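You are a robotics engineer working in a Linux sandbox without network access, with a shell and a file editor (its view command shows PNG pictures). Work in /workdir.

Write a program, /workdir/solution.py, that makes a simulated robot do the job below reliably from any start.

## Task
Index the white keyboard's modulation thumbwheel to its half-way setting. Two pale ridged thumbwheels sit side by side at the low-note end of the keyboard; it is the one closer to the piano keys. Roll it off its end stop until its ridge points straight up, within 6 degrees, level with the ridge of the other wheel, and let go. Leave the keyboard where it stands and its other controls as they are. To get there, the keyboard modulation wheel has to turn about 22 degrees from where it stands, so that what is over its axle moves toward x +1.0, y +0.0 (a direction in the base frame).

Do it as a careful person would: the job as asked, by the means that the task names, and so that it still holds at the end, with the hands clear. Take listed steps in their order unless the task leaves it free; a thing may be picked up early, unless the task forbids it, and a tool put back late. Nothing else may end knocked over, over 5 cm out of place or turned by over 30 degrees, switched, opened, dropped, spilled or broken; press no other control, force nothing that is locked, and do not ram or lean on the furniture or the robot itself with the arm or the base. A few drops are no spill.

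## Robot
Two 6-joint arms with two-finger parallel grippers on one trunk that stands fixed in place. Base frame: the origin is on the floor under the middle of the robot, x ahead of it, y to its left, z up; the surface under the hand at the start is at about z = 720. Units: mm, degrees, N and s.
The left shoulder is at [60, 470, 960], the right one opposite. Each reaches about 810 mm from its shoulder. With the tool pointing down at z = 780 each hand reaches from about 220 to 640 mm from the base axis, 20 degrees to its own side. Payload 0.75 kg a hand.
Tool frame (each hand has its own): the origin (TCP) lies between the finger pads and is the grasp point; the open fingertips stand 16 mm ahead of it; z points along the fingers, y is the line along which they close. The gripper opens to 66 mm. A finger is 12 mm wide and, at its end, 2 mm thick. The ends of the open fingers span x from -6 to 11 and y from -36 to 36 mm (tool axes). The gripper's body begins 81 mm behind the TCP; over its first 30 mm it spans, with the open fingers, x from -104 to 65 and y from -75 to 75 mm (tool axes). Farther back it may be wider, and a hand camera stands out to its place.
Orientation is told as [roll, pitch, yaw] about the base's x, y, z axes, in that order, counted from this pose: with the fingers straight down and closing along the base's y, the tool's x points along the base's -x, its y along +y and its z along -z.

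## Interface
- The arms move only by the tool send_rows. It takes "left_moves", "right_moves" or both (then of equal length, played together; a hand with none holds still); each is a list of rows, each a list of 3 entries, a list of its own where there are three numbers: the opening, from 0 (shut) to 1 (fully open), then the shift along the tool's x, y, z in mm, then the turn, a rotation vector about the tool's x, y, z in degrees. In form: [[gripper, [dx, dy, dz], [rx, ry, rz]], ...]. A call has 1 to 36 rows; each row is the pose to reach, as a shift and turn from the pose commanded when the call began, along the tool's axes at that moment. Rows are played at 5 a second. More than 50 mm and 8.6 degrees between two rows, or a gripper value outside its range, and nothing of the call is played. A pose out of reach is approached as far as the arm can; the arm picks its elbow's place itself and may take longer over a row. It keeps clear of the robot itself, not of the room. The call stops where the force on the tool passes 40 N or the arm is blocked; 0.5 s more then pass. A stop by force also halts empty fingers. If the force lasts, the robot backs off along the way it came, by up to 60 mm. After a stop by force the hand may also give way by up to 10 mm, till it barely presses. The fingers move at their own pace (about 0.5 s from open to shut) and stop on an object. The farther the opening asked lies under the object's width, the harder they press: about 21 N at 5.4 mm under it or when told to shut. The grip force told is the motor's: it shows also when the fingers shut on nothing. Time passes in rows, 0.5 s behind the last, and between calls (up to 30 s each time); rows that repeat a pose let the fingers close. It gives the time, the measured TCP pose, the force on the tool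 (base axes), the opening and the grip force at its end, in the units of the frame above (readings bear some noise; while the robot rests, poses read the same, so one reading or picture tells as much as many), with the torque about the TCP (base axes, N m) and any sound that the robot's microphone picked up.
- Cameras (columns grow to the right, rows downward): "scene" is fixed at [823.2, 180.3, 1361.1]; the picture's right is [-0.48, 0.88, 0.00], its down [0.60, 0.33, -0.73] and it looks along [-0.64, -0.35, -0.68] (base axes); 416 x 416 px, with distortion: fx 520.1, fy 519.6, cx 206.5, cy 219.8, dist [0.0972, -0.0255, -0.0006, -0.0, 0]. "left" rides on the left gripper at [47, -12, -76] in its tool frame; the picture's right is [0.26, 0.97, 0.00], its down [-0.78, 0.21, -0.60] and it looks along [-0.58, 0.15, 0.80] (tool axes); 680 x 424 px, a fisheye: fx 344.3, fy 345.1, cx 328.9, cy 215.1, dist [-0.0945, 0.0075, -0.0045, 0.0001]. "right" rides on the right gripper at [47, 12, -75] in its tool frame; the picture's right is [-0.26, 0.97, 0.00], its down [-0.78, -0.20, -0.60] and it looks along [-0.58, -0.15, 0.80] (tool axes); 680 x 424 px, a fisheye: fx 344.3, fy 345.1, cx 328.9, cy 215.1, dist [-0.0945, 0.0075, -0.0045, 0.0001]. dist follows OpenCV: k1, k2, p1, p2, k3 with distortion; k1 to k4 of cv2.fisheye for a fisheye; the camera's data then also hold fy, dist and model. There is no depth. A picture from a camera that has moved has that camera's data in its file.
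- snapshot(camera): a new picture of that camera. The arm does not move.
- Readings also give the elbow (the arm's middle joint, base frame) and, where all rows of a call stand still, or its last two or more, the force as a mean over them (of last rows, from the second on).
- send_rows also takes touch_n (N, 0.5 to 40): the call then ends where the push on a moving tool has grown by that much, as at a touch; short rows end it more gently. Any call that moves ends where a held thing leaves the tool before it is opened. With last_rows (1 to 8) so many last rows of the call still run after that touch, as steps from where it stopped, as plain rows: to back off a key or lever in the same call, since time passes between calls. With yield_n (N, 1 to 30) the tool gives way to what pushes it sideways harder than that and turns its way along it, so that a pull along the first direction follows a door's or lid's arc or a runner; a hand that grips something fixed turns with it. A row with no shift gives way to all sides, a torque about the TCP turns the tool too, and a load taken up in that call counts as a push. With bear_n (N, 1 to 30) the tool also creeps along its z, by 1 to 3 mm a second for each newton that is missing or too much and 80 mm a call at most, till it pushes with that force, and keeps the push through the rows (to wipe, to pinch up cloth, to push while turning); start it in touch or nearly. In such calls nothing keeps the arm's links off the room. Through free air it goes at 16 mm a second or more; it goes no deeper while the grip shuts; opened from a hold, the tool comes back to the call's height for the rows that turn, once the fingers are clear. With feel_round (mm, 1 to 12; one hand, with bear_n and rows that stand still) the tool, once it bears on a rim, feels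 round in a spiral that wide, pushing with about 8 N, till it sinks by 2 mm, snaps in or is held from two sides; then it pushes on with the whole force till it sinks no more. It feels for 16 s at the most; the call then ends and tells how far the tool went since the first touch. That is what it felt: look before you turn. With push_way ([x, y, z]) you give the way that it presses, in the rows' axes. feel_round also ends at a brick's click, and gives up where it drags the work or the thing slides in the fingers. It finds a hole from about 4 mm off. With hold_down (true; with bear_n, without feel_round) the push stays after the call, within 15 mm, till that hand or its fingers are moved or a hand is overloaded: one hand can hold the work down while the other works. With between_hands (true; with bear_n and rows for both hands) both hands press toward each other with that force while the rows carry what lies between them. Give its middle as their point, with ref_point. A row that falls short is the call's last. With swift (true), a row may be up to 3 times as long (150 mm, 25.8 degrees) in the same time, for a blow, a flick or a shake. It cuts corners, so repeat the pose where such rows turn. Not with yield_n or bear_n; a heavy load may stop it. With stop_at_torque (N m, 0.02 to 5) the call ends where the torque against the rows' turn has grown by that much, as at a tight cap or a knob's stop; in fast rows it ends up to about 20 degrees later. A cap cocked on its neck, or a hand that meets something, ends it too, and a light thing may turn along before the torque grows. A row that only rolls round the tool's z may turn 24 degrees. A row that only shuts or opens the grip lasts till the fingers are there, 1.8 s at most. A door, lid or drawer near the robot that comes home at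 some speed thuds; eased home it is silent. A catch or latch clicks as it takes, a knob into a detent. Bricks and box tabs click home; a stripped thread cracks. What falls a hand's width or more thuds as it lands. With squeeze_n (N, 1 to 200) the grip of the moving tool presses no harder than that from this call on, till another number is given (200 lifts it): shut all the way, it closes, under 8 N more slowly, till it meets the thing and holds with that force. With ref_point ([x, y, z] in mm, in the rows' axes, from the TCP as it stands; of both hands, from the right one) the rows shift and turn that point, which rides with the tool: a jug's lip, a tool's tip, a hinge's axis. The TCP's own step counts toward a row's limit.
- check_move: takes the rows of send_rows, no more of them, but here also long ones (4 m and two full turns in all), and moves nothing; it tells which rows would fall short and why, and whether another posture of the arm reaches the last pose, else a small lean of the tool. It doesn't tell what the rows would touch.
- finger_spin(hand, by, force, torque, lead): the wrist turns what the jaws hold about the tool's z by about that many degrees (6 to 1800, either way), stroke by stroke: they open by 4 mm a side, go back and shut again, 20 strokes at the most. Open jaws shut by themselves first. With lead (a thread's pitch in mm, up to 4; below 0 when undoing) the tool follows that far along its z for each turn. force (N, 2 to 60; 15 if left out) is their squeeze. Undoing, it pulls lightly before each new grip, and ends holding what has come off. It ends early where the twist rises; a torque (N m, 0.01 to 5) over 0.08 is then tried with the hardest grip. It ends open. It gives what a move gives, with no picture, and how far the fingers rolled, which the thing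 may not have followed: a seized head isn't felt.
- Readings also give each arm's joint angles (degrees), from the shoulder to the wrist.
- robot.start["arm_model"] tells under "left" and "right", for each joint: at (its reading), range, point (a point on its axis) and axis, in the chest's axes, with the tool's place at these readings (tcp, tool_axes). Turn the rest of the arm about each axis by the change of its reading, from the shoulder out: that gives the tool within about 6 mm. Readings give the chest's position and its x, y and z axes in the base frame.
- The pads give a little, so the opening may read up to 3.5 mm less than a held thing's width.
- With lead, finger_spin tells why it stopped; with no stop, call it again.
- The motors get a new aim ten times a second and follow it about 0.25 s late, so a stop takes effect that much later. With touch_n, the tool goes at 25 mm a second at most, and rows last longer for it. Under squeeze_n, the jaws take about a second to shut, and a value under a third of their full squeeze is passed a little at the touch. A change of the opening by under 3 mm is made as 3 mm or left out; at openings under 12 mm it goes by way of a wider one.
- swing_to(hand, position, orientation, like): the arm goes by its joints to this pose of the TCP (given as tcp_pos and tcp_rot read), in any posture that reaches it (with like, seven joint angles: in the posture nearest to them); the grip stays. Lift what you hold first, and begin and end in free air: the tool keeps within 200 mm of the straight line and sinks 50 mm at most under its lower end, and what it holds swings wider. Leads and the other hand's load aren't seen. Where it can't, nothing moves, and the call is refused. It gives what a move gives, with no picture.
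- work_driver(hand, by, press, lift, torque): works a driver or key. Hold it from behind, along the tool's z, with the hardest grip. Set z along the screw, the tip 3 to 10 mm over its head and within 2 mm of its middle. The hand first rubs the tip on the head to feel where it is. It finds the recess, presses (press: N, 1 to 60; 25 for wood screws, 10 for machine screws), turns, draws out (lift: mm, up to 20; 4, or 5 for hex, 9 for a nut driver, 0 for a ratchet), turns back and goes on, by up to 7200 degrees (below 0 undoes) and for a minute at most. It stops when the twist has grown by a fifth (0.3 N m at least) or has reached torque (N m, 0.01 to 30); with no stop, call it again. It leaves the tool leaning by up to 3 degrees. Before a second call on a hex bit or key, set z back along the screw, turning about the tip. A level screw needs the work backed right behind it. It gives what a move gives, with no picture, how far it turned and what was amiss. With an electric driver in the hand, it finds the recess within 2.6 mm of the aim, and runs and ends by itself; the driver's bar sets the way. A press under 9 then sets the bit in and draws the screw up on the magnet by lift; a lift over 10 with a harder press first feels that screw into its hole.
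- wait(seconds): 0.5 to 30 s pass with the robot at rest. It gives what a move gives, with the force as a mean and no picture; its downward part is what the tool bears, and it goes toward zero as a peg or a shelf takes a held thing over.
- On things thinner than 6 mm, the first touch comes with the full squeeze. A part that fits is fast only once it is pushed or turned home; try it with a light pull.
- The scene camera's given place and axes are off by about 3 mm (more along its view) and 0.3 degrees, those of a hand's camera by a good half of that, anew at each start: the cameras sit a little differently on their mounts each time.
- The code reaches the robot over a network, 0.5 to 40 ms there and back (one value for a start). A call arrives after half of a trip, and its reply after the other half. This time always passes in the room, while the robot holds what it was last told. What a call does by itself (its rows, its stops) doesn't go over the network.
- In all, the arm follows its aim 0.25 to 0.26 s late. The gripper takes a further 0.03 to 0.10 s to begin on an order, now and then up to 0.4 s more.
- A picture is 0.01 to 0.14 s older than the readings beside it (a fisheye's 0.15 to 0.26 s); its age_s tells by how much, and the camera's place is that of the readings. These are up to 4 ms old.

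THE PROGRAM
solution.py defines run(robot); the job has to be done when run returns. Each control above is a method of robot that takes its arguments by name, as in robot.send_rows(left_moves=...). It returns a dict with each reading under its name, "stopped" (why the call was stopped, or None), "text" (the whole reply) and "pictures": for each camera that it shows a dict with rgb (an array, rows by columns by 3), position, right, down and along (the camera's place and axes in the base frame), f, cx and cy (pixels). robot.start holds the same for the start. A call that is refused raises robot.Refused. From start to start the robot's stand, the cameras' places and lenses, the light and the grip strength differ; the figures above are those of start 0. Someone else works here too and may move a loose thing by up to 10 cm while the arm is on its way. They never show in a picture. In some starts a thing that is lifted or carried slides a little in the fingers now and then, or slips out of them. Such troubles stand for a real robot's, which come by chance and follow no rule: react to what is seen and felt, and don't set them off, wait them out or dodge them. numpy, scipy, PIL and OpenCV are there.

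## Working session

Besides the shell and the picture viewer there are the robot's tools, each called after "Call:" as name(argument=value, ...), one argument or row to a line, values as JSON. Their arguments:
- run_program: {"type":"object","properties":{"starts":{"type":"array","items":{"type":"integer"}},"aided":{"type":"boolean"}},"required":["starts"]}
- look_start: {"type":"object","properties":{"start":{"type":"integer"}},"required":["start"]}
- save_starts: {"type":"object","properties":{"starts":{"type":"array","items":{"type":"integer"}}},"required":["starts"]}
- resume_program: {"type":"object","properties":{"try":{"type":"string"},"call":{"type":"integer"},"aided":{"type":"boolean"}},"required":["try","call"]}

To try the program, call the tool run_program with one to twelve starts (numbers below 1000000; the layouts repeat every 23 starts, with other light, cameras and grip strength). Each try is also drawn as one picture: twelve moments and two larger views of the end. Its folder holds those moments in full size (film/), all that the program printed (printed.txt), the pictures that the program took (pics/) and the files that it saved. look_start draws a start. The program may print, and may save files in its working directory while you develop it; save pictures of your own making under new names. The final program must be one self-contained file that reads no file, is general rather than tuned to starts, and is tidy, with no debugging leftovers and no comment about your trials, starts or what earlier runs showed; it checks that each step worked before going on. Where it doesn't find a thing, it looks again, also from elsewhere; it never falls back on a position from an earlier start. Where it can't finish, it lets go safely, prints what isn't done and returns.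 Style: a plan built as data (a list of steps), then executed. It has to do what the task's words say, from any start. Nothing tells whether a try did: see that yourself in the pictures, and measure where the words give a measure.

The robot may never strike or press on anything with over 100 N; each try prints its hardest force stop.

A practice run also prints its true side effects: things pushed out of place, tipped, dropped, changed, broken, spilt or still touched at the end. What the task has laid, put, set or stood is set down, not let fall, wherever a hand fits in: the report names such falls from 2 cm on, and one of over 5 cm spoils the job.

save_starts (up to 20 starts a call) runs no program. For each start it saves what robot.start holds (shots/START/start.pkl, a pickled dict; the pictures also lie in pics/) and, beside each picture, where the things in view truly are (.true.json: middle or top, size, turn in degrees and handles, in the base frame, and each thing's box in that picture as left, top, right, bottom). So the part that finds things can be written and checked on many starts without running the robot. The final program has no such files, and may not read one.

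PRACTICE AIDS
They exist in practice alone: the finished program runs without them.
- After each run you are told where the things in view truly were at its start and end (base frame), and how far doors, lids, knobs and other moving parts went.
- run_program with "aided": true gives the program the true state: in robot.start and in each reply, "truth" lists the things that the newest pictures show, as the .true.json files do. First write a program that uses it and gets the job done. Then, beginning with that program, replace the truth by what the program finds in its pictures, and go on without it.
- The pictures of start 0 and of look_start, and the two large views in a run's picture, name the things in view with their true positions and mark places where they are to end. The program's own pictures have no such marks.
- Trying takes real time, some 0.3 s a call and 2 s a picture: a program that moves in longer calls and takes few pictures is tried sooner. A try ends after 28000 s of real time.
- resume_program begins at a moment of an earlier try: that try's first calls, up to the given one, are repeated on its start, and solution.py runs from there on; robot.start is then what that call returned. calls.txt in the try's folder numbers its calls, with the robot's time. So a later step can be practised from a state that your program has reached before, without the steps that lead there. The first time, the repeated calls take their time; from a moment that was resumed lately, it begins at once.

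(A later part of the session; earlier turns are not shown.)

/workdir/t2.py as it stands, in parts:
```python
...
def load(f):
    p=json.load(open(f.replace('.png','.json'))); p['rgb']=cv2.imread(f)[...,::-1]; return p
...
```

```bash
cd /workdir && wc -l main.py && cat main.py
```

```text
663 main.py
"""Roll the keyboard's modulation wheel until its ridge points straight up.

The scene camera finds the keyboard. One hand then leans over the wheels with its camera on the far
side, so that it looks straight down past the fingertips. Each of its pictures is fitted to the
outlines on the wheel panel, which tells where the fingertip truly is and how the ridge stands. One
fingertip bears lightly on the rim and rolls it in small steps, with a picture after each.

Panel frame: the origin is on the panel's top, over the modulation wheel's axle; x points away from
the player, y toward the bend wheel, z up. Wheel angles count from straight up, toward +x.
"""
from collections import namedtuple

import cv2
import numpy as np
from numpy.linalg import inv, norm
from scipy.spatial.transform import Rotation

# The keyboard (mm).
PANEL_HEIGHT = 758.0
AXLE_Z = -22.0
RIM_RADIUS = 32.0
WHEEL_Y = 0.75
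WHEEL_PITCH = 28.06
WHEEL_STRIP = 5.5            # half the width of a wheel, less a margin

# The hand (mm).
FULL_OPENING = 66.0
LOOK_OPENING = 44.0          # both fingertips show against plain panel
WORK_OPENING = 18.0          # one finger is on the rim, the other over blank panel; the camera sees between
TIP = np.array([-1.3, -WORK_OPENING / 2, 16.0])     # the working finger's lowest corner, in tool axes
TIP_Y = WHEEL_Y + 0.75       # the track of that corner on the rim
PRESS_DEPTH = 10.0           # how far the soft arm is aimed below the rim; 2 mm give about 1 N
DEEPEST_PRESS = 18.0

# Places of the fingertip in the panel frame (mm).
SEARCH_SPOTS = [(-55, 4, 95), (-45, -20, 120), (-60, 25, 80)]
READ_SPOTS = [(-55, 12, 66), (-60, 3, 60), (-58, 18, 80)]
FINGERTIP_SPOTS = [(-42, 16, 42), (-37, 21, 37), (-32, 11, 34)]
GLIDE_PATH = [(-28, 0, 29), (-16, 0, 17), (-9, 0, 10), (-4, 0, 5.5), (-0.7, 0, 2.5)]    # from the landing place
CLEAR_SPOT = (-70, 0, 140)

# Wheel angles (degrees).
TOLERANCE = 3.5
FORWARD_GOAL = -1.3          # the last step carries the ridge on a little
BACKWARD_GOAL = -2.0

MOST_SETBACKS = 8


class Trouble(Exception):
    """A step did not have the effect that it should have."""


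# ---------------------------------------------------------------------------------------- geometry

def turn(rotvec):
    return Rotation.from_rotvec(np.asarray(rotvec, float), degrees=True).as_matrix()


def rotvec(rotation):
    return Rotation.from_matrix(rotation).as_rotvec(degrees=True)


def frame(rotation, origin):
    pose = np.eye(4)
    pose[:3, :3], pose[:3, 3] = rotation, origin
    return pose


def carry(pose, points):
    return np.asarray(points, float) @ pose[:3, :3].T + pose[:3, 3]


def tool_axes(roll_pitch_yaw):
    return Rotation.from_euler("xyz", roll_pitch_yaw, degrees=True).as_matrix() @ np.diag([-1.0, 1.0, -1.0])


def leaning(angle):
    """Tool axes with the fingers pointing down and ahead, and the camera on the far side."""
    return turn([0, -angle, 0]) @ np.diag([1.0, -1.0, -1.0])


def on_rim(angle, y):
    angle, y = np.broadcast_arrays(np.radians(angle), y)
    return np.stack([RIM_RADIUS * np.sin(angle), y, AXLE_Z + RIM_RADIUS * np.cos(angle)], axis=-1)


def about_axle(point):
    """A point's distance from the wheel's axle, and its angle about it."""
    x, z = point[0], point[2] - AXLE_Z
    return np.hypot(x, z), np.degrees(np.arctan2(x, z))


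# ---------------------------------------------------------------------------------------- pictures

class View:
    """A picture with its lens, and the pose that the readings give its camera."""

    def __init__(self, picture):
        self.picture = picture
        self.grey = picture["rgb"].astype(np.float32).mean(axis=2) + 1.0
        axes = np.column_stack([picture[key] for key in ("right", "down", "along")])
        self.read_pose = frame(Rotation.from_matrix(axes).as_matrix(), picture["position"])

    def pixels(self, camera, points):
        """Where the points show if the camera has this pose; far off the picture if it can't see them."""
        lens, k = self.picture, self.picture["dist"]
        x, y, z = np.moveaxis(carry(inv(camera), points), -1, 0)
        r = np.hypot(x, y) + 1e-9
        angle = np.arctan2(r, z)
        if lens["model"] == "fisheye":
            a2, widest = angle ** 2, 1.02
            s = angle * (1 + a2 * (k[0] + a2 * (k[1] + a2 * (k[2] + a2 * k[3])))) / r
            u, v = x * s, y * s
        else:
            z, widest = np.maximum(z, 1e-3), 0.8
            a, b, r2 = x / z, y / z, (r / z) ** 2
            s = 1 + r2 * (k[0] + r2 * (k[1] + r2 * k[4]))
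            u = a * s + 2 * k[2] * a * b + k[3] * (r2 + 2 * a * a)
            v = b * s + 2 * k[3] * a * b + k[2] * (r2 + 2 * b * b)
        uv = np.stack([lens["cx"] + lens["f"] * u, lens["cy"] + lens["fy"] * v], axis=-1)
        return np.where((angle < widest)[..., None], uv, -1e3)

    def sample(self, uv, blur=0.0):
        """The brightness at these pixels; NaN outside the picture."""
        image = cv2.GaussianBlur(self.grey, (0, 0), blur) if blur else self.grey
        flat = np.asarray(uv, np.float32).reshape(len(uv), -1, 2)
        shades = cv2.remap(image, flat[..., 0], flat[..., 1], cv2.INTER_LINEAR, borderValue=np.nan)
        return shades.reshape(np.shape(uv)[:-1])


def peaks(rows):
    """Each row's highest place, between samples, and its height (0 if the row rises to its end)."""
    row = np.arange(len(rows))
    best = np.clip(rows.argmax(axis=1), 1, rows.shape[1] - 2)
    before, top, after = rows[row, best - 1], rows[row, best], rows[row, best + 1]
    between = np.clip(0.5 * (before - after) / np.minimum(before - 2 * top + after, -1e-9), -1, 1)
    return best + between, np.where((top >= before) & (top >= after), top, 0)


# ---------------------------------------------------------------------- rough search for the panel

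SKETCH_HALF = 160            # mm
SKETCH_CELLS = 161
CELL = 2 * SKETCH_HALF / SKETCH_CELLS


def sketch(yaw):
    """The keyboard's low-note end from above (rows along x): its shades, and where they are known."""
    fine = 2
    size = 2 * SKETCH_HALF * fine
    shade, known = np.full((size, size), 0.5, np.float32), np.zeros((size, size), np.float32)

    def box(image, *bounds, value):
        x0, x1, y0, y1 = (int((bound + SKETCH_HALF) * fine) for bound in bounds)
        image[x0:x1, y0:y1] = value

    box(known, -68, 75, -145, 72, value=1)
    box(shade, -58, 100, -48.5, 61, value=1)                    # wheel panel
    box(shade, -50, 100, -160, 0, value=1)                      # white keys and the panel behind them
    box(shade, -50, 38, -50.5, -48.5, value=0.2)                # gaps round the keys
    box(shade, 36, 38, -160, -48.5, value=0.3)
    for y in (-71, -93.5, -131, -153.5):                        # black keys
        box(shade, -11, 38, y - 5.5, y + 5.5, value=0.15)
    for y, end in ((-71, -11), (-91.4, -11), (-111.8, 38), (-132.2, -11)):      # gaps between white keys
        box(shade, -50, end, y - 0.5, y + 0.5, value=0.3)
    for y in (0, WHEEL_PITCH):                                  # slots and wheels
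        box(shade, -28, 28, y - 9, y + 9, value=0.75)
        box(shade, -19, 19, y - 6, y + 6, value=0.92)
    for x, y, dx, dy in ((-20, -32, 4, 7), (0, -32, 4, 7), (20, -32, 4, 7), (64, 8, 5, 10), (64, 34, 5, 10)):
        box(shade, x - dx, x + dx, y - dy, y + dy, value=0.65)  # buttons
    box(shade, -48, -44, -20, 31, value=0.8)                    # maker's name
    spin = cv2.getRotationMatrix2D((size / 2 - 0.5, size / 2 - 0.5), yaw, 1)
    return [cv2.resize(cv2.warpAffine(image, spin, (size, size), borderMode=cv2.BORDER_REPLICATE),
                       (SKETCH_CELLS, SKETCH_CELLS), interpolation=cv2.INTER_AREA) for image in (shade, known)]


def detail(image, valid):
    """The image without its grain and without the slow changes of light."""
    def mean(span):
        return cv2.GaussianBlur(image * valid, (0, 0), span / CELL) / (
            cv2.GaussianBlur(valid, (0, 0), span / CELL) + 1e-4)
    return (mean(1.8) - mean(9)) * valid


def search_panel(view, centre, reach, yaws, heights):
    """Slide the sketch over the picture as it would look from above; give the best score and pose."""
    def sweep(image, pattern):
        return cv2.filter2D(image, -1, pattern, borderType=cv2.BORDER_CONSTANT)

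    cells = int((reach + 100) / CELL)
    offsets = np.arange(-cells, cells + 1) * CELL
    x, y = np.meshgrid(centre[0] + offsets, centre[1] + offsets, indexing="ij")
    outside = (abs(x - centre[0]) > reach) | (abs(y - centre[1]) > reach)
    best_score, best_pose = -np.inf, None
    for height in heights:
        top = view.sample(view.pixels(view.read_pose, np.stack([x, y, np.full_like(x, height)], axis=-1)), 0.8)
        valid = np.isfinite(top).astype(np.float32)
        top = detail(np.nan_to_num(top), valid)
        for yaw in yaws:
            shade, known = sketch(yaw)
            shade = detail(shade, known)
            score = sweep(top, shade) / np.sqrt(np.maximum(sweep(top ** 2, known) * sweep(valid, shade ** 2), 1.0))
            score *= np.clip(2 * sweep(valid, known) / known.sum(), 0, 1)
            score[outside] = -1
            at = np.unravel_index(score.argmax(), score.shape)
            if score[at] > best_score:
                best_score, best_pose = score[at], frame(turn([0, 0, yaw]), [x[at], y[at], height])
    return best_score, best_pose


# --------------------------------------------------------------------------- exact fit to outlines

# A mark is a row of kind, point and direction. It lies on an edge from bright to dark, on a thin dark
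# line, or on a dark dot.
EDGE, LINE, DOT = range(3)


def strung(kind, start, end, count):
    way = np.subtract(end, start) / norm(np.subtract(end, start))
    return [[kind, *point, *way] for point in np.linspace(start, end, count)]


def panel_marks():
    marks = []
    for y in (0.0, WHEEL_PITCH):                                # ends and sides of the wheels' slots
        for s in (1, -1):
            marks += strung(EDGE, (s * 28.07 - 0.1, y - s * 5, 0), (s * 28.07 - 0.1, y + s * 5, 0), 6)
            for x in (21, -21):
                marks += strung(EDGE, (x + s * 3, y + s * 9.32, 0), (x - s * 3, y + s * 9.32, 0), 4)
    marks += strung(EDGE, (-50, 61.4, -0.75), (100, 61.4, -0.75), 31)       # side and front of the case
    marks += strung(EDGE, (-58.86, -45, -0.5), (-58.86, 52, -0.5), 20)
    marks += strung(EDGE, (35, -48.8, 0), (-46, -48.8, 0), 21)              # side and back of the key well
    for y in (-58, -82, -105, -119):
        marks += strung(EDGE, (38.84, y - 3, 0), (38.84, y + 3, 0), 3)
    marks += strung(LINE, (52.48, -52, 0), (52.48, -120, 0), 14)            # printed line behind the keys
    for y in (-71.25, -91.74, -112.23):                                     # gaps between white keys
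        marks += strung(LINE, (-46, y, -2), (-16, y, -2), 7)
    for y in (-12.0, 40.3):                                                 # the wheels' scales
        marks += strung(DOT, (-24, y, 0), (24, y, 0), 9)
    return np.array(marks)


def finger_marks(opening):
    """The outlines of both fingertips as the hand's camera sees them, in tool axes."""
    marks = []
    for s in (1, -1):
        front = np.array([9.0, s * opening / 2, TIP[2]])
        back = np.array([TIP[0], s * opening / 2, TIP[2]])
        outer = front + [0, s * 0.1, 0]
        up_front, up_back = np.array([0.217, s * 0.377, -1]), np.array([-0.176, 0, -1])
        for start, end, count in ((outer + 16 * up_front, outer + 2 * up_front, 12),
                                  (front + 0.15 * (back - front), front + 0.85 * (back - front), 10),
                                  (back + 1.5 * up_back, back + 6.5 * up_back, 5)):
            marks += strung(EDGE, *(start, end)[::s], count)
    return np.array(marks)


def find_outlines(view, camera, marks, reach):
    """Seek edges and lines across their run; give the marks found, their pixels and their normals."""
    kind, points = marks[:, 0], marks[:, 1:4]
    uv = view.pixels(camera, points)
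    along = view.pixels(camera, points + 0.5 * marks[:, 4:]) - uv
    along /= norm(along, axis=1, keepdims=True) + 1e-9
    across = np.stack([along[:, 1], -along[:, 0]], axis=1)
    bright = view.sample((uv - 4 * across)[:, None])
    white = np.nanpercentile(bright, 75) if np.isfinite(bright).any() else 255.0
    pad = 6
    offsets = np.arange(-2 * reach - pad, 2 * reach + pad + 1) / 2
    grid = (uv[:, None, None] + offsets[:, None, None] * across[:, None, None]
            + np.array([-1.5, 0, 1.5])[:, None] * along[:, None, None])
    profiles = view.sample(grid, 0.7).mean(axis=2) / white

    def at(half_pixels):
        return profiles[:, pad + half_pixels:len(offsets) - pad + half_pixels]

    edge = at(-2) - at(2)
    line = (0.5 * (at(-4) + at(4)) - at(0)) * (np.minimum(at(-6), at(6)) > 0.45)
    response = np.nan_to_num(np.where((kind == EDGE)[:, None], edge, line) * (at(-5) > 0.45))
    if reach > 2:
        response = response * np.exp(-0.5 * (offsets[pad:-pad] / (1.2 * reach)) ** 2)
    place, strength = peaks(response)
    found = np.flatnonzero((kind != DOT) & (strength > 0.03))
    return found, (uv + (place / 2 - reach)[:, None] * across)[found], across[found], white


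def find_dots(view, camera, marks, reach, white):
    """Seek the dots; each one found counts twice, once for its column and once for its row."""
    dots = np.flatnonzero(marks[:, 0] == DOT)
    if reach > 5 or not len(dots):
        return np.zeros(0, int), np.zeros((0, 2)), np.zeros((0, 2))
    uv = view.pixels(camera, marks[dots, 1:4])
    offsets = np.arange(-2 * reach, 2 * reach + 1) / 2
    grid = uv[:, None, None] + np.stack(np.meshgrid(offsets, offsets), axis=-1)
    around = view.sample(grid, 2.2)
    darkness = np.nan_to_num((1 - view.sample(grid, 0.9) / around) * (around > 0.5 * white))
    each = np.arange(len(dots))
    row, column = np.unravel_index(darkness.reshape(len(dots), -1).argmax(axis=1), darkness.shape[1:])
    (u, u_strength), (v, v_strength) = peaks(darkness[each, row]), peaks(darkness[each, :, column])
    found = np.minimum(u_strength, v_strength) > 0.025
    pixels = (uv + np.stack([u, v], axis=1) / 2 - reach)[found]
    return np.repeat(dots[found], 2), np.repeat(pixels, 2, axis=0), np.tile(np.eye(2), (found.sum(), 1))


def fit_camera(view, guess, marks, reaches, doubt):
    """Move the camera till the marks lie on what it shows; give its pose and the marks that agree.

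    The marks are sought within each of the reaches (pixels) in turn; doubt is how far the guess may be
    off, in degrees and mm.
    """
    def moved(change):
        return frame(turn(change[:3]), change[3:]) @ guess

    def misses(change):
        return ((view.pixels(moved(change), marks[found, 1:4]) - pixels) * normals).sum(axis=1)

    change = np.zeros(6)
    prior = np.diag(np.repeat(doubt, 3) ** -2.0)
    for reach in reaches:
        *outlines, white = find_outlines(view, moved(change), marks, reach)
< truncated lines 323-336 >
...iew, guess):
    """The camera's pose in the panel frame, or None unless marks of both directions bear it out."""
    for shift in np.vstack([np.zeros(3), 6 * np.eye(3), -6 * np.eye(3)]):
        camera, agreeing = fit_camera(view, frame(np.eye(3), shift) @ guess, panel_marks(),
                                      (10, 7, 5, 3, 2, 2), (4.0, 10.0))
        crosswise = abs(agreeing[:, 5]) > 0.9
        if crosswise.sum() >= 28 and (~crosswise).sum() >= 36:
            return camera
    return None


def read_ridge(view, camera, y_from, y_to, expected=0.0, spread=27.0):
    """The angle of the ridge, a dark band across this strip of a rim, or None if there is no such band."""
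    step = 0.25
    angles = np.arange(-36, 36, step)
    shades = view.sample(view.pixels(camera, on_rim(angles, np.linspace(y_from, y_to, 10)[:, None])))
    profile = np.log(np.nan_to_num(shades, nan=1.0)).mean(axis=0)

    def between(low, high):
        return np.mean([np.roll(profile, -k) for k in range(round(low / step), round(high / step) + 1)], axis=0)

    far_edge = between(2.75, 4.5) - between(-0.25, 1.5)
    near_edge = between(-7.0, -5.25) - between(-4.25, -2.5)
    band = (far_edge + near_edge + 2 * np.minimum(far_edge, near_edge)) / 4
    band[(abs(angles - expected) > spread) | (abs(angles) > 27)] = 0
    (place,), (strength,) = peaks(band[None])
    return angles[0] + place * step if strength > 0.1 else None


# -------------------------------------------------------------------------------------------- arms

class Hand:
    """One arm. Its aim is the pose last commanded; its pose is the one last read."""

    def __init__(self, robot, side):
        self.robot, self.side = robot, side
        self.sign = 1 if side == "left" else -1
        self.take_reading(robot.start)
        self.aim, self.opening, self.turned = self.pose, FULL_OPENING, False
        self.mount = inv(self.pose) @ View(robot.start["pictures"][side]).read_pose
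        self.tip = TIP
        self.turning_way = [frame(tool_axes([0, 0, -self.sign * 90]), [380, self.sign * 200, 960]),
                            frame(tool_axes([0, 0, -self.sign * 179]), [400, self.sign * 160, 930])]

    def take_reading(self, reply):
        self.pose = frame(tool_axes(reply[self.side + "_tcp_rot"]), reply[self.side + "_tcp_pos"])
        self.width = reply[self.side + "_width"]
        self.joints = reply[self.side + "_joint angles"]

    def follow(self, poses, rest=1):
        rows = []
        for pose in poses + poses[-1:] * rest:
            step = inv(self.aim) @ pose
            rows.append([self.opening / FULL_OPENING, step[:3, 3].tolist(), rotvec(step[:3, :3]).tolist()])
        reply = self.robot.send_rows(**{self.side + "_moves": rows})
        self.take_reading(reply)
        self.aim = poses[-1]
        if reply["stopped"] or norm(self.pose[:3, 3] - self.aim[:3, 3]) > 50:
            self.aim = self.pose
            raise Trouble(f"the {self.side} arm did not get there ({reply['stopped'] or 'it fell short'})")

    def move(self, goal, stride=30, rest=1):
        step = inv(self.aim) @ goal
        shift, spin = step[:3, 3], rotvec(step[:3, :3])
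        count = int(np.ceil(max(1, norm(shift) / stride, norm(spin) / 7)))
        self.follow([self.aim @ frame(turn(spin * k / count), shift * k / count) for k in range(1, count + 1)], rest)

    def open_to(self, opening):
        if opening != self.opening:
            self.opening = opening
            self.follow([self.aim], rest=4)
        if abs(self.width - opening) > 3:
            raise Trouble(f"the {self.side} fingers stand {self.width:.0f} mm apart, not {opening:.0f}")

    def lift(self, angle):
        """Raise the hand by the shoulder alone, so that no other joint's play moves the fingertip about."""
        model = self.robot.start["arm_model"][self.side]
        axis = turn(np.multiply(model["axis"][0], self.joints[0] - model["at"][0])) @ model["axis"][1]
        self.follow([frame(turn(-part * axis), self.shoulder - turn(-part * axis) @ self.shoulder) @ self.aim
                     for part in np.linspace(0, angle, 9)[1:]])

    @property
    def shoulder(self):
        return np.add(self.robot.start["chest position"], self.robot.start["arm_model"][self.side]["point"][1])

    def turn_in(self):
        """Bring the hand to the middle, turning it so that its camera comes to the far side."""
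        if not self.turned:
            for pose in self.turning_way:
                self.move(pose, stride=40, rest=0)
            self.turned = True

    def park(self):
        if self.turned:
            for pose in reversed(self.turning_way):
                self.move(pose, stride=40, rest=0)
            self.turned = False
        self.move(frame(tool_axes([0, 0, 0]), [330, self.sign * 330, 1020]), stride=40)

    def look(self):
        view = View(self.robot.snapshot(camera=self.side)["pictures"][self.side])
        self.pose = view.read_pose @ inv(self.mount)
        return view


# ----------------------------------------------------------------------------------------- the job

class Job:
    def __init__(self, robot):
        self.robot = robot
        self.left, self.right = Hand(robot, "left"), Hand(robot, "right")
        self.hand = None         # the working hand
        self.lean = None         # its axes for the work, in the panel frame
        self.panel = None        # the panel's rough pose in the base frame
        self.read_panel = None   # its pose as it would be if the working arm's readings were true
        self.view = None         # the working hand's newest picture
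        self.camera = None       # the pose of that picture's camera in the panel frame
        self.angle = None        # the ridge's angle

    # What is known.

    @property
    def tool(self):
        return inv(self.read_panel) @ self.hand.pose

    @property
    def tip(self):
        return carry(self.tool, self.hand.tip)

    @property
    def centred(self):
        return abs(self.angle) <= TOLERANCE

    def overviews(self):
        """Pictures of the table, from ever new places."""
        if self.panel is None:
            yield View(self.robot.start["pictures"]["scene"])
        for hand in (self.left, self.right):
            hand.park()
        yield View(self.robot.snapshot(camera="scene")["pictures"]["scene"])
        for hand in (self.right, self.left):
            hand.turn_in()
            for y in (30, 180):
                hand.move(frame(leaning(38), [440, hand.sign * y, PANEL_HEIGHT + 150]))
                yield hand.look()
            hand.park()

    def locate(self):
        """Take a picture and work out from it where the hand truly is; tell whether that could be done."""
        view, camera = self.hand.look(), None
        if self.read_panel is not None:
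            camera = fit_panel(view, inv(self.read_panel) @ view.read_pose)
        if camera is None:
            yaws = rotvec(self.panel[:3, :3])[2] + np.arange(-15, 16, 3)
            _, rough = search_panel(view, self.panel[:3, 3], 130, yaws, PANEL_HEIGHT + np.array([-12, 0, 12]))
            camera = fit_panel(view, inv(rough) @ view.read_pose)
        if camera is not None:
            self.view, self.camera, self.read_panel = view, camera, view.read_pose @ inv(camera)
        return camera is not None

    # Moves in the panel frame.

    def shift(self, step, spin=np.eye(3)):
        """Shift the fingertip and turn the hand about it, then see where it has got to."""
        hand, axes = self.hand, self.panel[:3, :3]
        tip = carry(hand.aim, hand.tip) + axes @ step
        rotation = axes @ spin @ axes.T @ hand.aim[:3, :3]
        hand.move(frame(rotation, tip - rotation @ hand.tip))
        if not self.locate():
            raise Trouble("the hand's camera has lost the wheel panel")

    def steer(self, spot, within):
        """Bring the fingertip to a spot in free air, with the hand at its working lean."""
        for _ in range(5):
            self.shift(spot - self.tip, self.lean @ self.tool[:3, :3].T)
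            if norm(spot - self.tip) < within:
                return
        raise Trouble("the hand does not settle where it is sent")

    # The steps.

    def find_keyboard(self):
        for view in self.overviews():
            score, panel = search_panel(view, (500, 0), 330, range(-30, 31, 5), [PANEL_HEIGHT])
            if score > 0.6:
                self.panel, self.read_panel = panel, None
                return
        raise Trouble("no camera shows the keyboard's wheels")

    def reach_over_wheels(self):
        self.hand, idle = (self.right, self.left) if self.panel[1, 3] < 12 else (self.left, self.right)
        distance = norm((self.panel[:3, 3] - self.hand.shoulder)[:2])
        self.lean = leaning(np.interp(distance, (660, 690), (38, 50)))
        idle.park()
        self.hand.turn_in()
        for spot in SEARCH_SPOTS:
            self.hand.move(self.panel @ frame(self.lean, spot - self.lean @ self.hand.tip))
            if self.locate():
                return
        raise Trouble("the hand's camera does not find the wheel panel")

    def read_wheels(self):
        """Measure the ridge against that of the bend wheel, with the fingers clear of both."""
        self.hand.open_to(LOOK_OPENING)
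        for spot in READ_SPOTS:
            self.steer(spot, within=8)
            own, other = (read_ridge(self.view, self.camera, y - WHEEL_STRIP, y + WHEEL_STRIP)
                          for y in (WHEEL_Y, WHEEL_Y + WHEEL_PITCH))
            if own is not None and other is not None and abs(other) < 2.5:
                self.angle = own - other
                return
        raise Trouble("the two ridges cannot be made out")

    def find_fingertips(self):
        """See where the fingertips lie before the camera, against the white of the keyboard."""
        hand = self.hand
        for spot in FINGERTIP_SPOTS:
            self.steer(spot, within=4)
            mount, agreeing = fit_camera(self.view, hand.mount, finger_marks(hand.width),
                                         (12, 8, 5, 3, 2, 2), (0.3, 3.0))
            if min((agreeing[:, 2] > 0).sum(), (agreeing[:, 2] < 0).sum()) >= 20:
                hand.tip = carry(hand.mount @ inv(mount), TIP)
                return
        raise Trouble("the fingertips cannot be made out")

    def hover_over_rim(self):
        """Glide to just over the rim beside the ridge, only ever ahead and down, so no joint reverses."""
        if self.centred:
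            return
        self.hand.open_to(WORK_OPENING)
        landing = on_rim(self.angle + (9 if self.angle < 0 else -14), TIP_Y)
        for offset in GLIDE_PATH:
            for _ in range(4):
                ahead, aside, up = landing + offset - self.tip
                self.shift([max(ahead, 0), aside, min(up, 0)])
                ahead, aside, up = landing + offset - self.tip
                if max(ahead, abs(aside), -up) < 2:
                    break
        if norm(landing + GLIDE_PATH[-1] - self.tip) > 4:
            raise Trouble("the fingertip has not come over the rim")

    def roll_wheel(self):
        """Bear on the rim and roll it. Letting go after a roll backward takes the wheel farther back."""
        if self.centred:
            return
        way, goal = (1, FORWARD_GOAL) if self.angle < 0 else (-1, BACKWARD_GOAL)
        pressed = 0.0
        for _ in range(50):
            remaining = way * (goal - self.angle)
            if remaining <= 0:
                return
            size = np.clip(0.2 * remaining, 0.6, 1.3)
            ahead, down = way * size, 0.5 if pressed < DEEPEST_PRESS else 0.0
            if pressed < PRESS_DEPTH:
                # The leaning wrist gives way forward under the growing load, which itself rolls the wheel.
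                ahead, down = (0.4 if way > 0 else -1.0) * size, size
            off_track = TIP_Y - self.tip[1]
            before = self.tip
            self.shift([ahead, 0.4 * (off_track - np.clip(off_track, -1, 1)), -down])
            pressed += down - (before[2] - self.tip[2])
            self.follow_ridge(before)
        raise Trouble("the wheel does not follow the fingertip")

    def follow_ridge(self, tip_before):
        """Read the ridge beside the finger; where it doesn't show, reckon it from the fingertip's way."""
        radius, bearing = about_axle(self.tip)
        if radius < RIM_RADIUS - 4 or abs(bearing) > 32 or abs(self.tip[1] - TIP_Y) > 5.5:
            raise Trouble("the fingertip has slid off the rim")
        if radius < RIM_RADIUS + 1.5:
            self.angle += bearing - about_axle(tip_before)[1]
        rim_side = WHEEL_Y - WHEEL_STRIP
        seen = read_ridge(self.view, self.camera, rim_side, max(self.tip[1] - 2.5, rim_side + 0.8), self.angle, 9)
        if seen is not None:
            self.angle = seen

    def let_go(self):
        self.hand.lift(6)
        if self.tip[2] < 25:
            raise Trouble("the fingertip has not left the wheel")

    def check_ridge(self):
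        self.read_wheels()
        if not self.centred:
            raise Trouble(f"the ridge stands at {self.angle:+.1f} degrees")

    def withdraw(self):
        self.hand.move(frame(np.eye(3), self.panel[:3, :3] @ (CLEAR_SPOT - self.tip)) @ self.hand.aim)

    def get_clear(self):
        """Take the finger off the keyboard after a setback."""
        if self.read_panel is not None and self.tip[2] < 35:
            try:
                self.hand.lift(6)
            except (Trouble, self.robot.Refused) as trouble:
                print(f"Could not lift the hand: {trouble}")


Step = namedtuple("Step", "name action fall_back_to")

PLAN = [
    Step("find the keyboard", Job.find_keyboard, "find the keyboard"),
    Step("reach over the wheels", Job.reach_over_wheels, "find the keyboard"),
    Step("read the wheels", Job.read_wheels, "find the keyboard"),
    Step("find the fingertips", Job.find_fingertips, "read the wheels"),
    Step("hover over the rim", Job.hover_over_rim, "read the wheels"),
    Step("roll the wheel", Job.roll_wheel, "read the wheels"),
    Step("let go", Job.let_go, "read the wheels"),
    Step("check the ridge", Job.check_ridge, "read the wheels"),
    Step("withdraw", Job.withdraw, "read the wheels"),
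]


def run(robot):
    job = Job(robot)
    names = [step.name for step in PLAN]
    index = setbacks = 0
    while index < len(PLAN):
        step = PLAN[index]
        try:
            step.action(job)
            index += 1
        except (Trouble, robot.Refused) as trouble:
            print(f"Setback in '{step.name}': {trouble}")
            job.get_clear()
            setbacks += 1
            if setbacks > MOST_SETBACKS:
                print("The modulation wheel is not known to be half-way. Not done: " + ", ".join(names[index:]))
                return
            index = names.index(step.fall_back_to)
    print(f"Done: the ridge stands {job.angle:+.1f} degrees from that of the other wheel.")
```

```bash
cd /workdir && cat trace.py faults.py mkf.sh tr.sh t2.py; ls runs runs/009_start0 runs/009_start0/pics | head -100
```

```text
_locate = Job.locate
_follow = Job.follow_ridge
def _traced_locate(self):
    ok = _locate(self)
    print("  tip", np.round(self.tip, 1) if ok else None, "r,a", np.round(about_axle(self.tip), 1) if ok else None, "angle", self.angle and round(self.angle, 1), file=_out, flush=True)
    return ok
Job.locate = _traced_locate
_out = open("trace.txt", "w")
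def _named(step):
    def action(job):
        print(step.name, file=_out, flush=True)
        step.action(job)
    return Step(step.name, action, step.fall_back_to)
PLAN = [_named(s) for s in PLAN]
_fit = fit_camera
def fit_camera(view, guess, marks, reaches, doubt):
    m, a = _fit(view, guess, marks, reaches, doubt)
    if doubt[0] < 1:
        print("  fingers", (a[:, 2] > 0).sum(), (a[:, 2] < 0).sum(), np.round(carry(guess @ inv(m), [9, 0, 16]), 2), file=_out)
    else:
        c = abs(a[:, 5]) > .9
        print("  n", c.sum(), (~c).sum(), end="", file=_out)
    return m, a
_run = run
def run(robot):
    global FORWARD_GOAL, search_panel
    mode = FAULTS[round(robot.start["left_tcp_pos"][0])]
    print("FAULT", mode, file=_out)
    if mode[0] == "goal":
        keep = FORWARD_GOAL; FORWARD_GOAL = mode[1]
        lift = Hand.lift
        def once(self, angle):
            global FORWARD_GOAL
            FORWARD_GOAL = keep; lift(self, angle)
        Hand.lift = once
    search = search_panel
    def fake(view, *a):
        score, pose = search(view, *a)
        print("  search", view.picture["model"], round(float(score), 2), pose[:3, 3].round(), file=_out)
        if view.picture["model"] != "fisheye":
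            if mode[0] == "blind": score = 0
            if mode[0] == "moved": pose[:2, 3] += mode[1]
        return score, pose
    search_panel = fake
    _run(robot)
#!/bin/bash
( cat main.py trace.py faults.py; python3 - "$1" <<'P'
import pickle,sys
d=eval(sys.argv[1])
print('FAULTS =',{round(pickle.load(open(f'shots/{s}/start.pkl','rb'))['left_tcp_pos'][0]):m for s,m in d.items()})
P
) > solution.py; tail -1 solution.py
#!/bin/bash
# compact trace: one line per step
sed -e 's/  */ /g' -e 's/r,a \[[^]]*\] //' -e 's/angle //' -e 's/ tip//' -e 's/ n [0-9]* [0-9]*//g' -e 's/None//' $1/trace.txt | awk '/^ /{printf "%s;",$0;next}{printf "\n%s:",$0}'; echo
import pickle,json,glob,sys,cv2,numpy as np
import main as M
from main import *
np.set_printoptions(precision=2,suppress=True,linewidth=200)
def load(f):
    p=json.load(open(f.replace('.png','.json'))); p['rgb']=cv2.imread(f)[...,::-1]; return p
if __name__=='__main__':
  ims=[]
  for s in (6,3):
    st=pickle.load(open(f'shots/{s}/start.pkl','rb')); side='right'
    mount=inv(frame(tool_axes(st[side+'_tcp_rot']),st[side+'_tcp_pos']))@View(st['pictures'][side]).read_pose
    fs=sorted(glob.glob(f'runs/007_start{s}/pics/*_{side}.png'))[1:]
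    f=fs[2 if s==6 else 3]; v=View(load(f)); K=finger_marks(66)
    m,a=fit_camera(v,mount,K,(12,8,5,3,2,2),(.3,3.)); E=mount@inv(m)
    print(s,v.picture['f'],carry(E,[9,0,16]),rotvec(E[:3,:3]),(a[:,2]>0).sum(),(a[:,2]<0).sum())
    im=cv2.resize(v.picture['rgb'][90:260,160:500].copy(),None,fx=4,fy=4,interpolation=cv2.INTER_CUBIC)
    for p in v.pixels(m,K[:,1:4]): cv2.circle(im,tuple(((p-[160,90]+.5)*4).astype(int)),2,(255,0,0),1)
    for p in v.pixels(m,a[:,1:4]): cv2.circle(im,tuple(((p-[160,90]+.5)*4).astype(int)),2,(0,220,0),1)
    ims.append(im)
  cv2.imwrite('v/a.png',np.vstack(ims)[...,::-1])
runs:
002_start0
003_start4
003_start5
004_start0
004_start1
004_start2
005_start0
006_start1
006_start2
006_start4
007_start3
007_start6
007_start7
008_start10
008_start6
008_start7
008_start8
009_start0
009_start1
009_start2
009_start4

runs/009_start0:
calls.txt
film
film.png
pics
printed.txt
solution.py
trace.txt

runs/009_start0/pics:
000_left.json
000_left.png
000_right.json
000_right.png
000_scene.json
000_scene.png
007_right.json
007_right.png
010_right.json
010_right.png
012_right.json
012_right.png
016_right.json
016_right.png
018_right.json
018_right.png
023_right.json
023_right.png
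025_right.json
025_right.png
027_right.json
027_right.png
030_right.json
030_right.png
033_right.json
033_right.png
038_right.json
038_right.png
040_right.json
040_right.png
042_right.json
042_right.png
045_right.json
045_right.png
048_right.json
048_right.png
050_right.json
050_right.png
055_right.json
055_right.png
057_right.json
057_right.png
059_right.json
059_right.png
062_right.json
062_right.png
064_right.json
064_right.png
066_right.json
066_right.png
069_right.json
069_right.png
072_right.json
072_right.png
077_right.json
077_right.png
079_right.json
079_right.png
081_right.json
081_right.png
083_right.json
083_right.png
087_right.json
087_right.png
092_right.json
092_right.png
094_right.json
```

```bash
cd /workdir && sed -n 318,342p main.py; cat runs/009_start0/trace.txt | head -70; cat runs/009_start0/printed.txt
```

```text
    prior = np.diag(np.repeat(doubt, 3) ** -2.0)
    for reach in reaches:
        *outlines, white = find_outlines(view, moved(change), marks, reach)
        dots = find_dots(view, moved(change), marks, reach, white)
        found, pixels, normals = (np.concatenate(pair) for pair in zip(outlines, dots))
        if len(found) < 20:
            return guess, marks[:0]
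        scale = max(0.25 * reach, 0.5)
        for _ in range(5):
            miss = misses(change)
            slopes = np.stack([(misses(change + 1e-3 * axis) - miss) / 1e-3 for axis in np.eye(6)], axis=1)
            weighted = slopes.T / (1 + (miss / scale) ** 2) / (0.8 * scale) ** 2
            change = change - np.linalg.solve(weighted @ slopes + prior, weighted @ miss + prior @ change)
    return moved(change), marks[found[abs(misses(change)) < 0.5]]


def fit_panel(view, guess):
    """The camera's pose in the panel frame, or None unless marks of both directions bear it out."""
    for shift in np.vstack([np.zeros(3), 6 * np.eye(3), -6 * np.eye(3)]):
        camera, agreeing = fit_camera(view, frame(np.eye(3), shift) @ guess, panel_marks(),
                                      (10, 7, 5, 3, 2, 2), (4.0, 10.0))
        crosswise = abs(agreeing[:, 5]) > 0.9
        if crosswise.sum() >= 28 and (~crosswise).sum() >= 36:
            return camera
    return None
FAULT ('goal', 8)
find the keyboard
  search radial 0.86 [510. -66. 758.]
reach over the wheels
  search fisheye 0.68 [512. -66. 746.]
  n 70 121  tip [-60.4   4.6 102.4] r,a [138.3 -25.9] angle None
read the wheels
  n 51 128  tip [-56.   11.6  64.6] r,a [103.1 -32.9] angle None
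find the fingertips
  n 51 124  tip [-41.1  15.4  41.7] r,a [ 75.8 -32.8] angle -22.1
  fingers 26 27 [10.13 -0.85 16.62]
hover over the rim
  n 28 128  tip [-39.4  -1.1  22.9] r,a [ 59.7 -41.3] angle -22.1
  n 25 124  n 0 100  n 5 8  n 25 124  n 6 108  n 25 124  n 25 124  search fisheye 0.52 [512. -72. 746.]
  n 25 124  n 0 100  n 7 31  n 25 124  n 25 124  n 8 33  n 25 124  tip None r,a None angle -22.1
read the wheels
  n 64 124  tip [-50.    5.3  70.4] r,a [105.1 -28.4] angle -22.1
  n 53 128  tip [-56.2   9.1  72.7] r,a [110.1 -30.7] angle -22.1
find the fingertips
  n 51 126  tip [-42.6  19.2  52.8] r,a [ 86.1 -29.7] angle -22.2
  n 51 123  tip [-40.6  17.9  43.3] r,a [ 76.9 -31.9] angle -22.2
  fingers 25 27 [10.12 -0.85 16.62]
hover over the rim
  n 24 126  n 1 102  n 24 126  n 0 102  n 24 125  n 9 7  n 25 126  search fisheye 0.55 [512. -72. 746.]
  n 25 126  n 5 69  n 25 125  n 25 126  n 25 126  n 8 27  n 25 125  tip None r,a None angle -22.2
read the wheels
  n 61 126  tip [-52.    7.   70.9] r,a [106.4 -29.3] angle -22.2
find the fingertips
  n 50 126  tip [-44.9  15.6  54.9] r,a [ 89.1 -30.3] angle -22.1
  n 40 125  tip [-43.1  15.   41.2] r,a [ 76.5 -34.3] angle -22.1
  fingers 17 27 [10.14 -0.86 16.63]
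  n 50 116  tip [-36.4  23.1  37.9] r,a [ 70.1 -31.3] angle -22.1
  fingers 26 27 [10.12 -0.86 16.65]
hover over the rim
  n 0 104  n 1 87  n 0 103  n 3 40  n 28 125  tip [-37.4  -2.6  18.4] r,a [ 55.  -42.8] angle -22.1
  n 24 123  n 0 100  n 24 123  n 24 123  n 6 105  n 24 123  n 24 123  search fisheye 0.5 [512. -72. 746.]
  n 24 123  n 0 100  n 5 30  n 3 14  n 24 123  n 8 38  n 24 123  tip None r,a None angle -22.1
read the wheels
  n 68 124  tip [-49.3   6.6  72.2] r,a [106.3 -27.6] angle -22.1
  n 55 130  tip [-55.3   9.6  74.3] r,a [111.  -29.9] angle -22.1
  n 53 129  tip [-55.4  12.6  74.5] r,a [111.2 -29.9] angle -22.1
  n 51 131  tip [-55.9  12.6  66.4] r,a [104.6 -32.3] angle -22.1
find the fingertips
  n 41 126  tip [-42.6  15.7  40.6] r,a [ 75.7 -34.2] angle -22.3
  fingers 17 27 [10.15 -0.86 16.62]
  n 50 122  tip [-36.9  21.1  37.3] r,a [ 69.8 -31.9] angle -22.3
  fingers 26 27 [10.13 -0.84 16.6 ]
hover over the rim
  n 29 124  tip [-38.   -1.1  18.7] r,a [ 55.7 -43. ] angle -22.3
  n 24 123  n 24 123  n 24 123  n 24 123  n 6 107  n 24 123  n 24 123  search fisheye 0.51 [512. -72. 746.]
  n 24 123  n 0 102  n 10 29  n 24 123  n 24 123  n 7 41  n 24 123  tip None r,a None angle -22.3
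read the wheels
  n 68 122  tip [-48.2   6.1  72.7] r,a [106.3 -27. ] angle -22.3
  n 52 132  tip [-56.8   8.4  70.2] r,a [108.3 -31.7] angle -22.3
find the fingertips
  n 50 124  tip [-43.2  17.4  53.9] r,a [ 87.3 -29.6] angle -22.1
  n 51 124  tip [-41.7  16.7  41.4] r,a [ 75.9 -33.3] angle -22.1
  fingers 22 27 [10.13 -0.85 16.64]
hover over the rim
  n 25 122  n 0 103  n 25 122  n 0 103  n 25 122  n 11 26  n 25 122  search fisheye 0.53 [512. -72. 746.]
  n 25 122  n 0 103  n 25 122  n 25 122  n 25 121  n 9 30  n 25 122  tip None r,a None angle -22.1
read the wheels
  n 52 130  tip [-53.8   6.7  68. ] r,a [104.8 -30.9] angle -22.1
find the fingertips
  n 51 123  tip [-43.9  14.6  57.2] r,a [ 90.6 -29. ] angle -22.2
  n 45 125  tip [-42.   16.6  40.5] r,a [ 75.3 -33.9] angle -22.2
  fingers 19 27 [10.14 -0.85 16.62]
  n 50 121  tip [-36.9  22.5  37.2] r,a [ 69.7 -31.9] angle -22.2
  fingers 25 27 [10.12 -0.86 16.66]
hover over the rim
Setback in 'hover over the rim': the hand's camera has lost the wheel panel
Setback in 'hover over the rim': the hand's camera has lost the wheel panel
Setback in 'hover over the rim': the hand's camera has lost the wheel panel
Setback in 'hover over the rim': the hand's camera has lost the wheel panel
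Setback in 'hover over the rim': the hand's camera has lost the wheel panel
Setback in 'hover over the rim': the hand's camera has lost the wheel panel
Setback in 'hover over the rim': the hand's camera has lost the wheel panel
Setback in 'hover over the rim': the hand's camera has lost the wheel panel
Setback in 'hover over the rim': the hand's camera has lost the wheel panel
The modulation wheel is not known to be half-way. Not done: hover over the rim, roll the wheel, let go, check the ridge, withdraw
```

```bash
cd /workdir && sed -n 1,40p runs/009_start0/calls.txt | cut -c1-260; python3 - <<'P'
import json,cv2,numpy as np
ims=[]
for n in (12,16,18):
    j=json.load(open(f'runs/009_start0/pics/{n:03d}_right.json'))
    print(n,np.round(j['position'],1),np.round(j['along'],3))
    ims.append(cv2.imread(f'runs/009_start0/pics/{n:03d}_right.png'))
cv2.imwrite('v/a.png',np.vstack(ims))
P
```

```text
1 2.3 s send_rows
2 5.5 s send_rows
3 8.6 s send_rows
4 10.6 s send_rows
5 10.6 s snapshot
6 12.9 s send_rows
7 14.1 s send_rows
8 14.1 s snapshot
9 15.1 s send_rows
10 15.1 s snapshot
11 16.9 s send_rows
12 17.9 s send_rows
13 17.9 s snapshot
14 18.9 s send_rows
15 18.9 s snapshot
16 22.0 s send_rows
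17 23.8 s send_rows
18 24.7 s send_rows
19 24.8 s snapshot
20 25.8 s send_rows
21 25.8 s snapshot
22 27.0 s send_rows
23 27.0 s snapshot
24 28.0 s send_rows
25 28.0 s snapshot
26 29.8 s send_rows
27 30.8 s send_rows
28 30.8 s snapshot
29 33.9 s send_rows
30 35.7 s send_rows
31 36.6 s send_rows
32 36.7 s snapshot
33 37.9 s send_rows
34 37.9 s snapshot
35 38.9 s send_rows
36 38.9 s snapshot
37 39.9 s send_rows
38 40.0 s snapshot
39 41.8 s send_rows
40 42.7 s send_rows
12 [455.2 -83.3 896.9] [ 0.037  0.236 -0.971]
16 [456.3 -99.9 878.6] [ 0.023  0.221 -0.975]
18 [459.6 -98.7 881.5] [ 0.025  0.227 -0.974]
```

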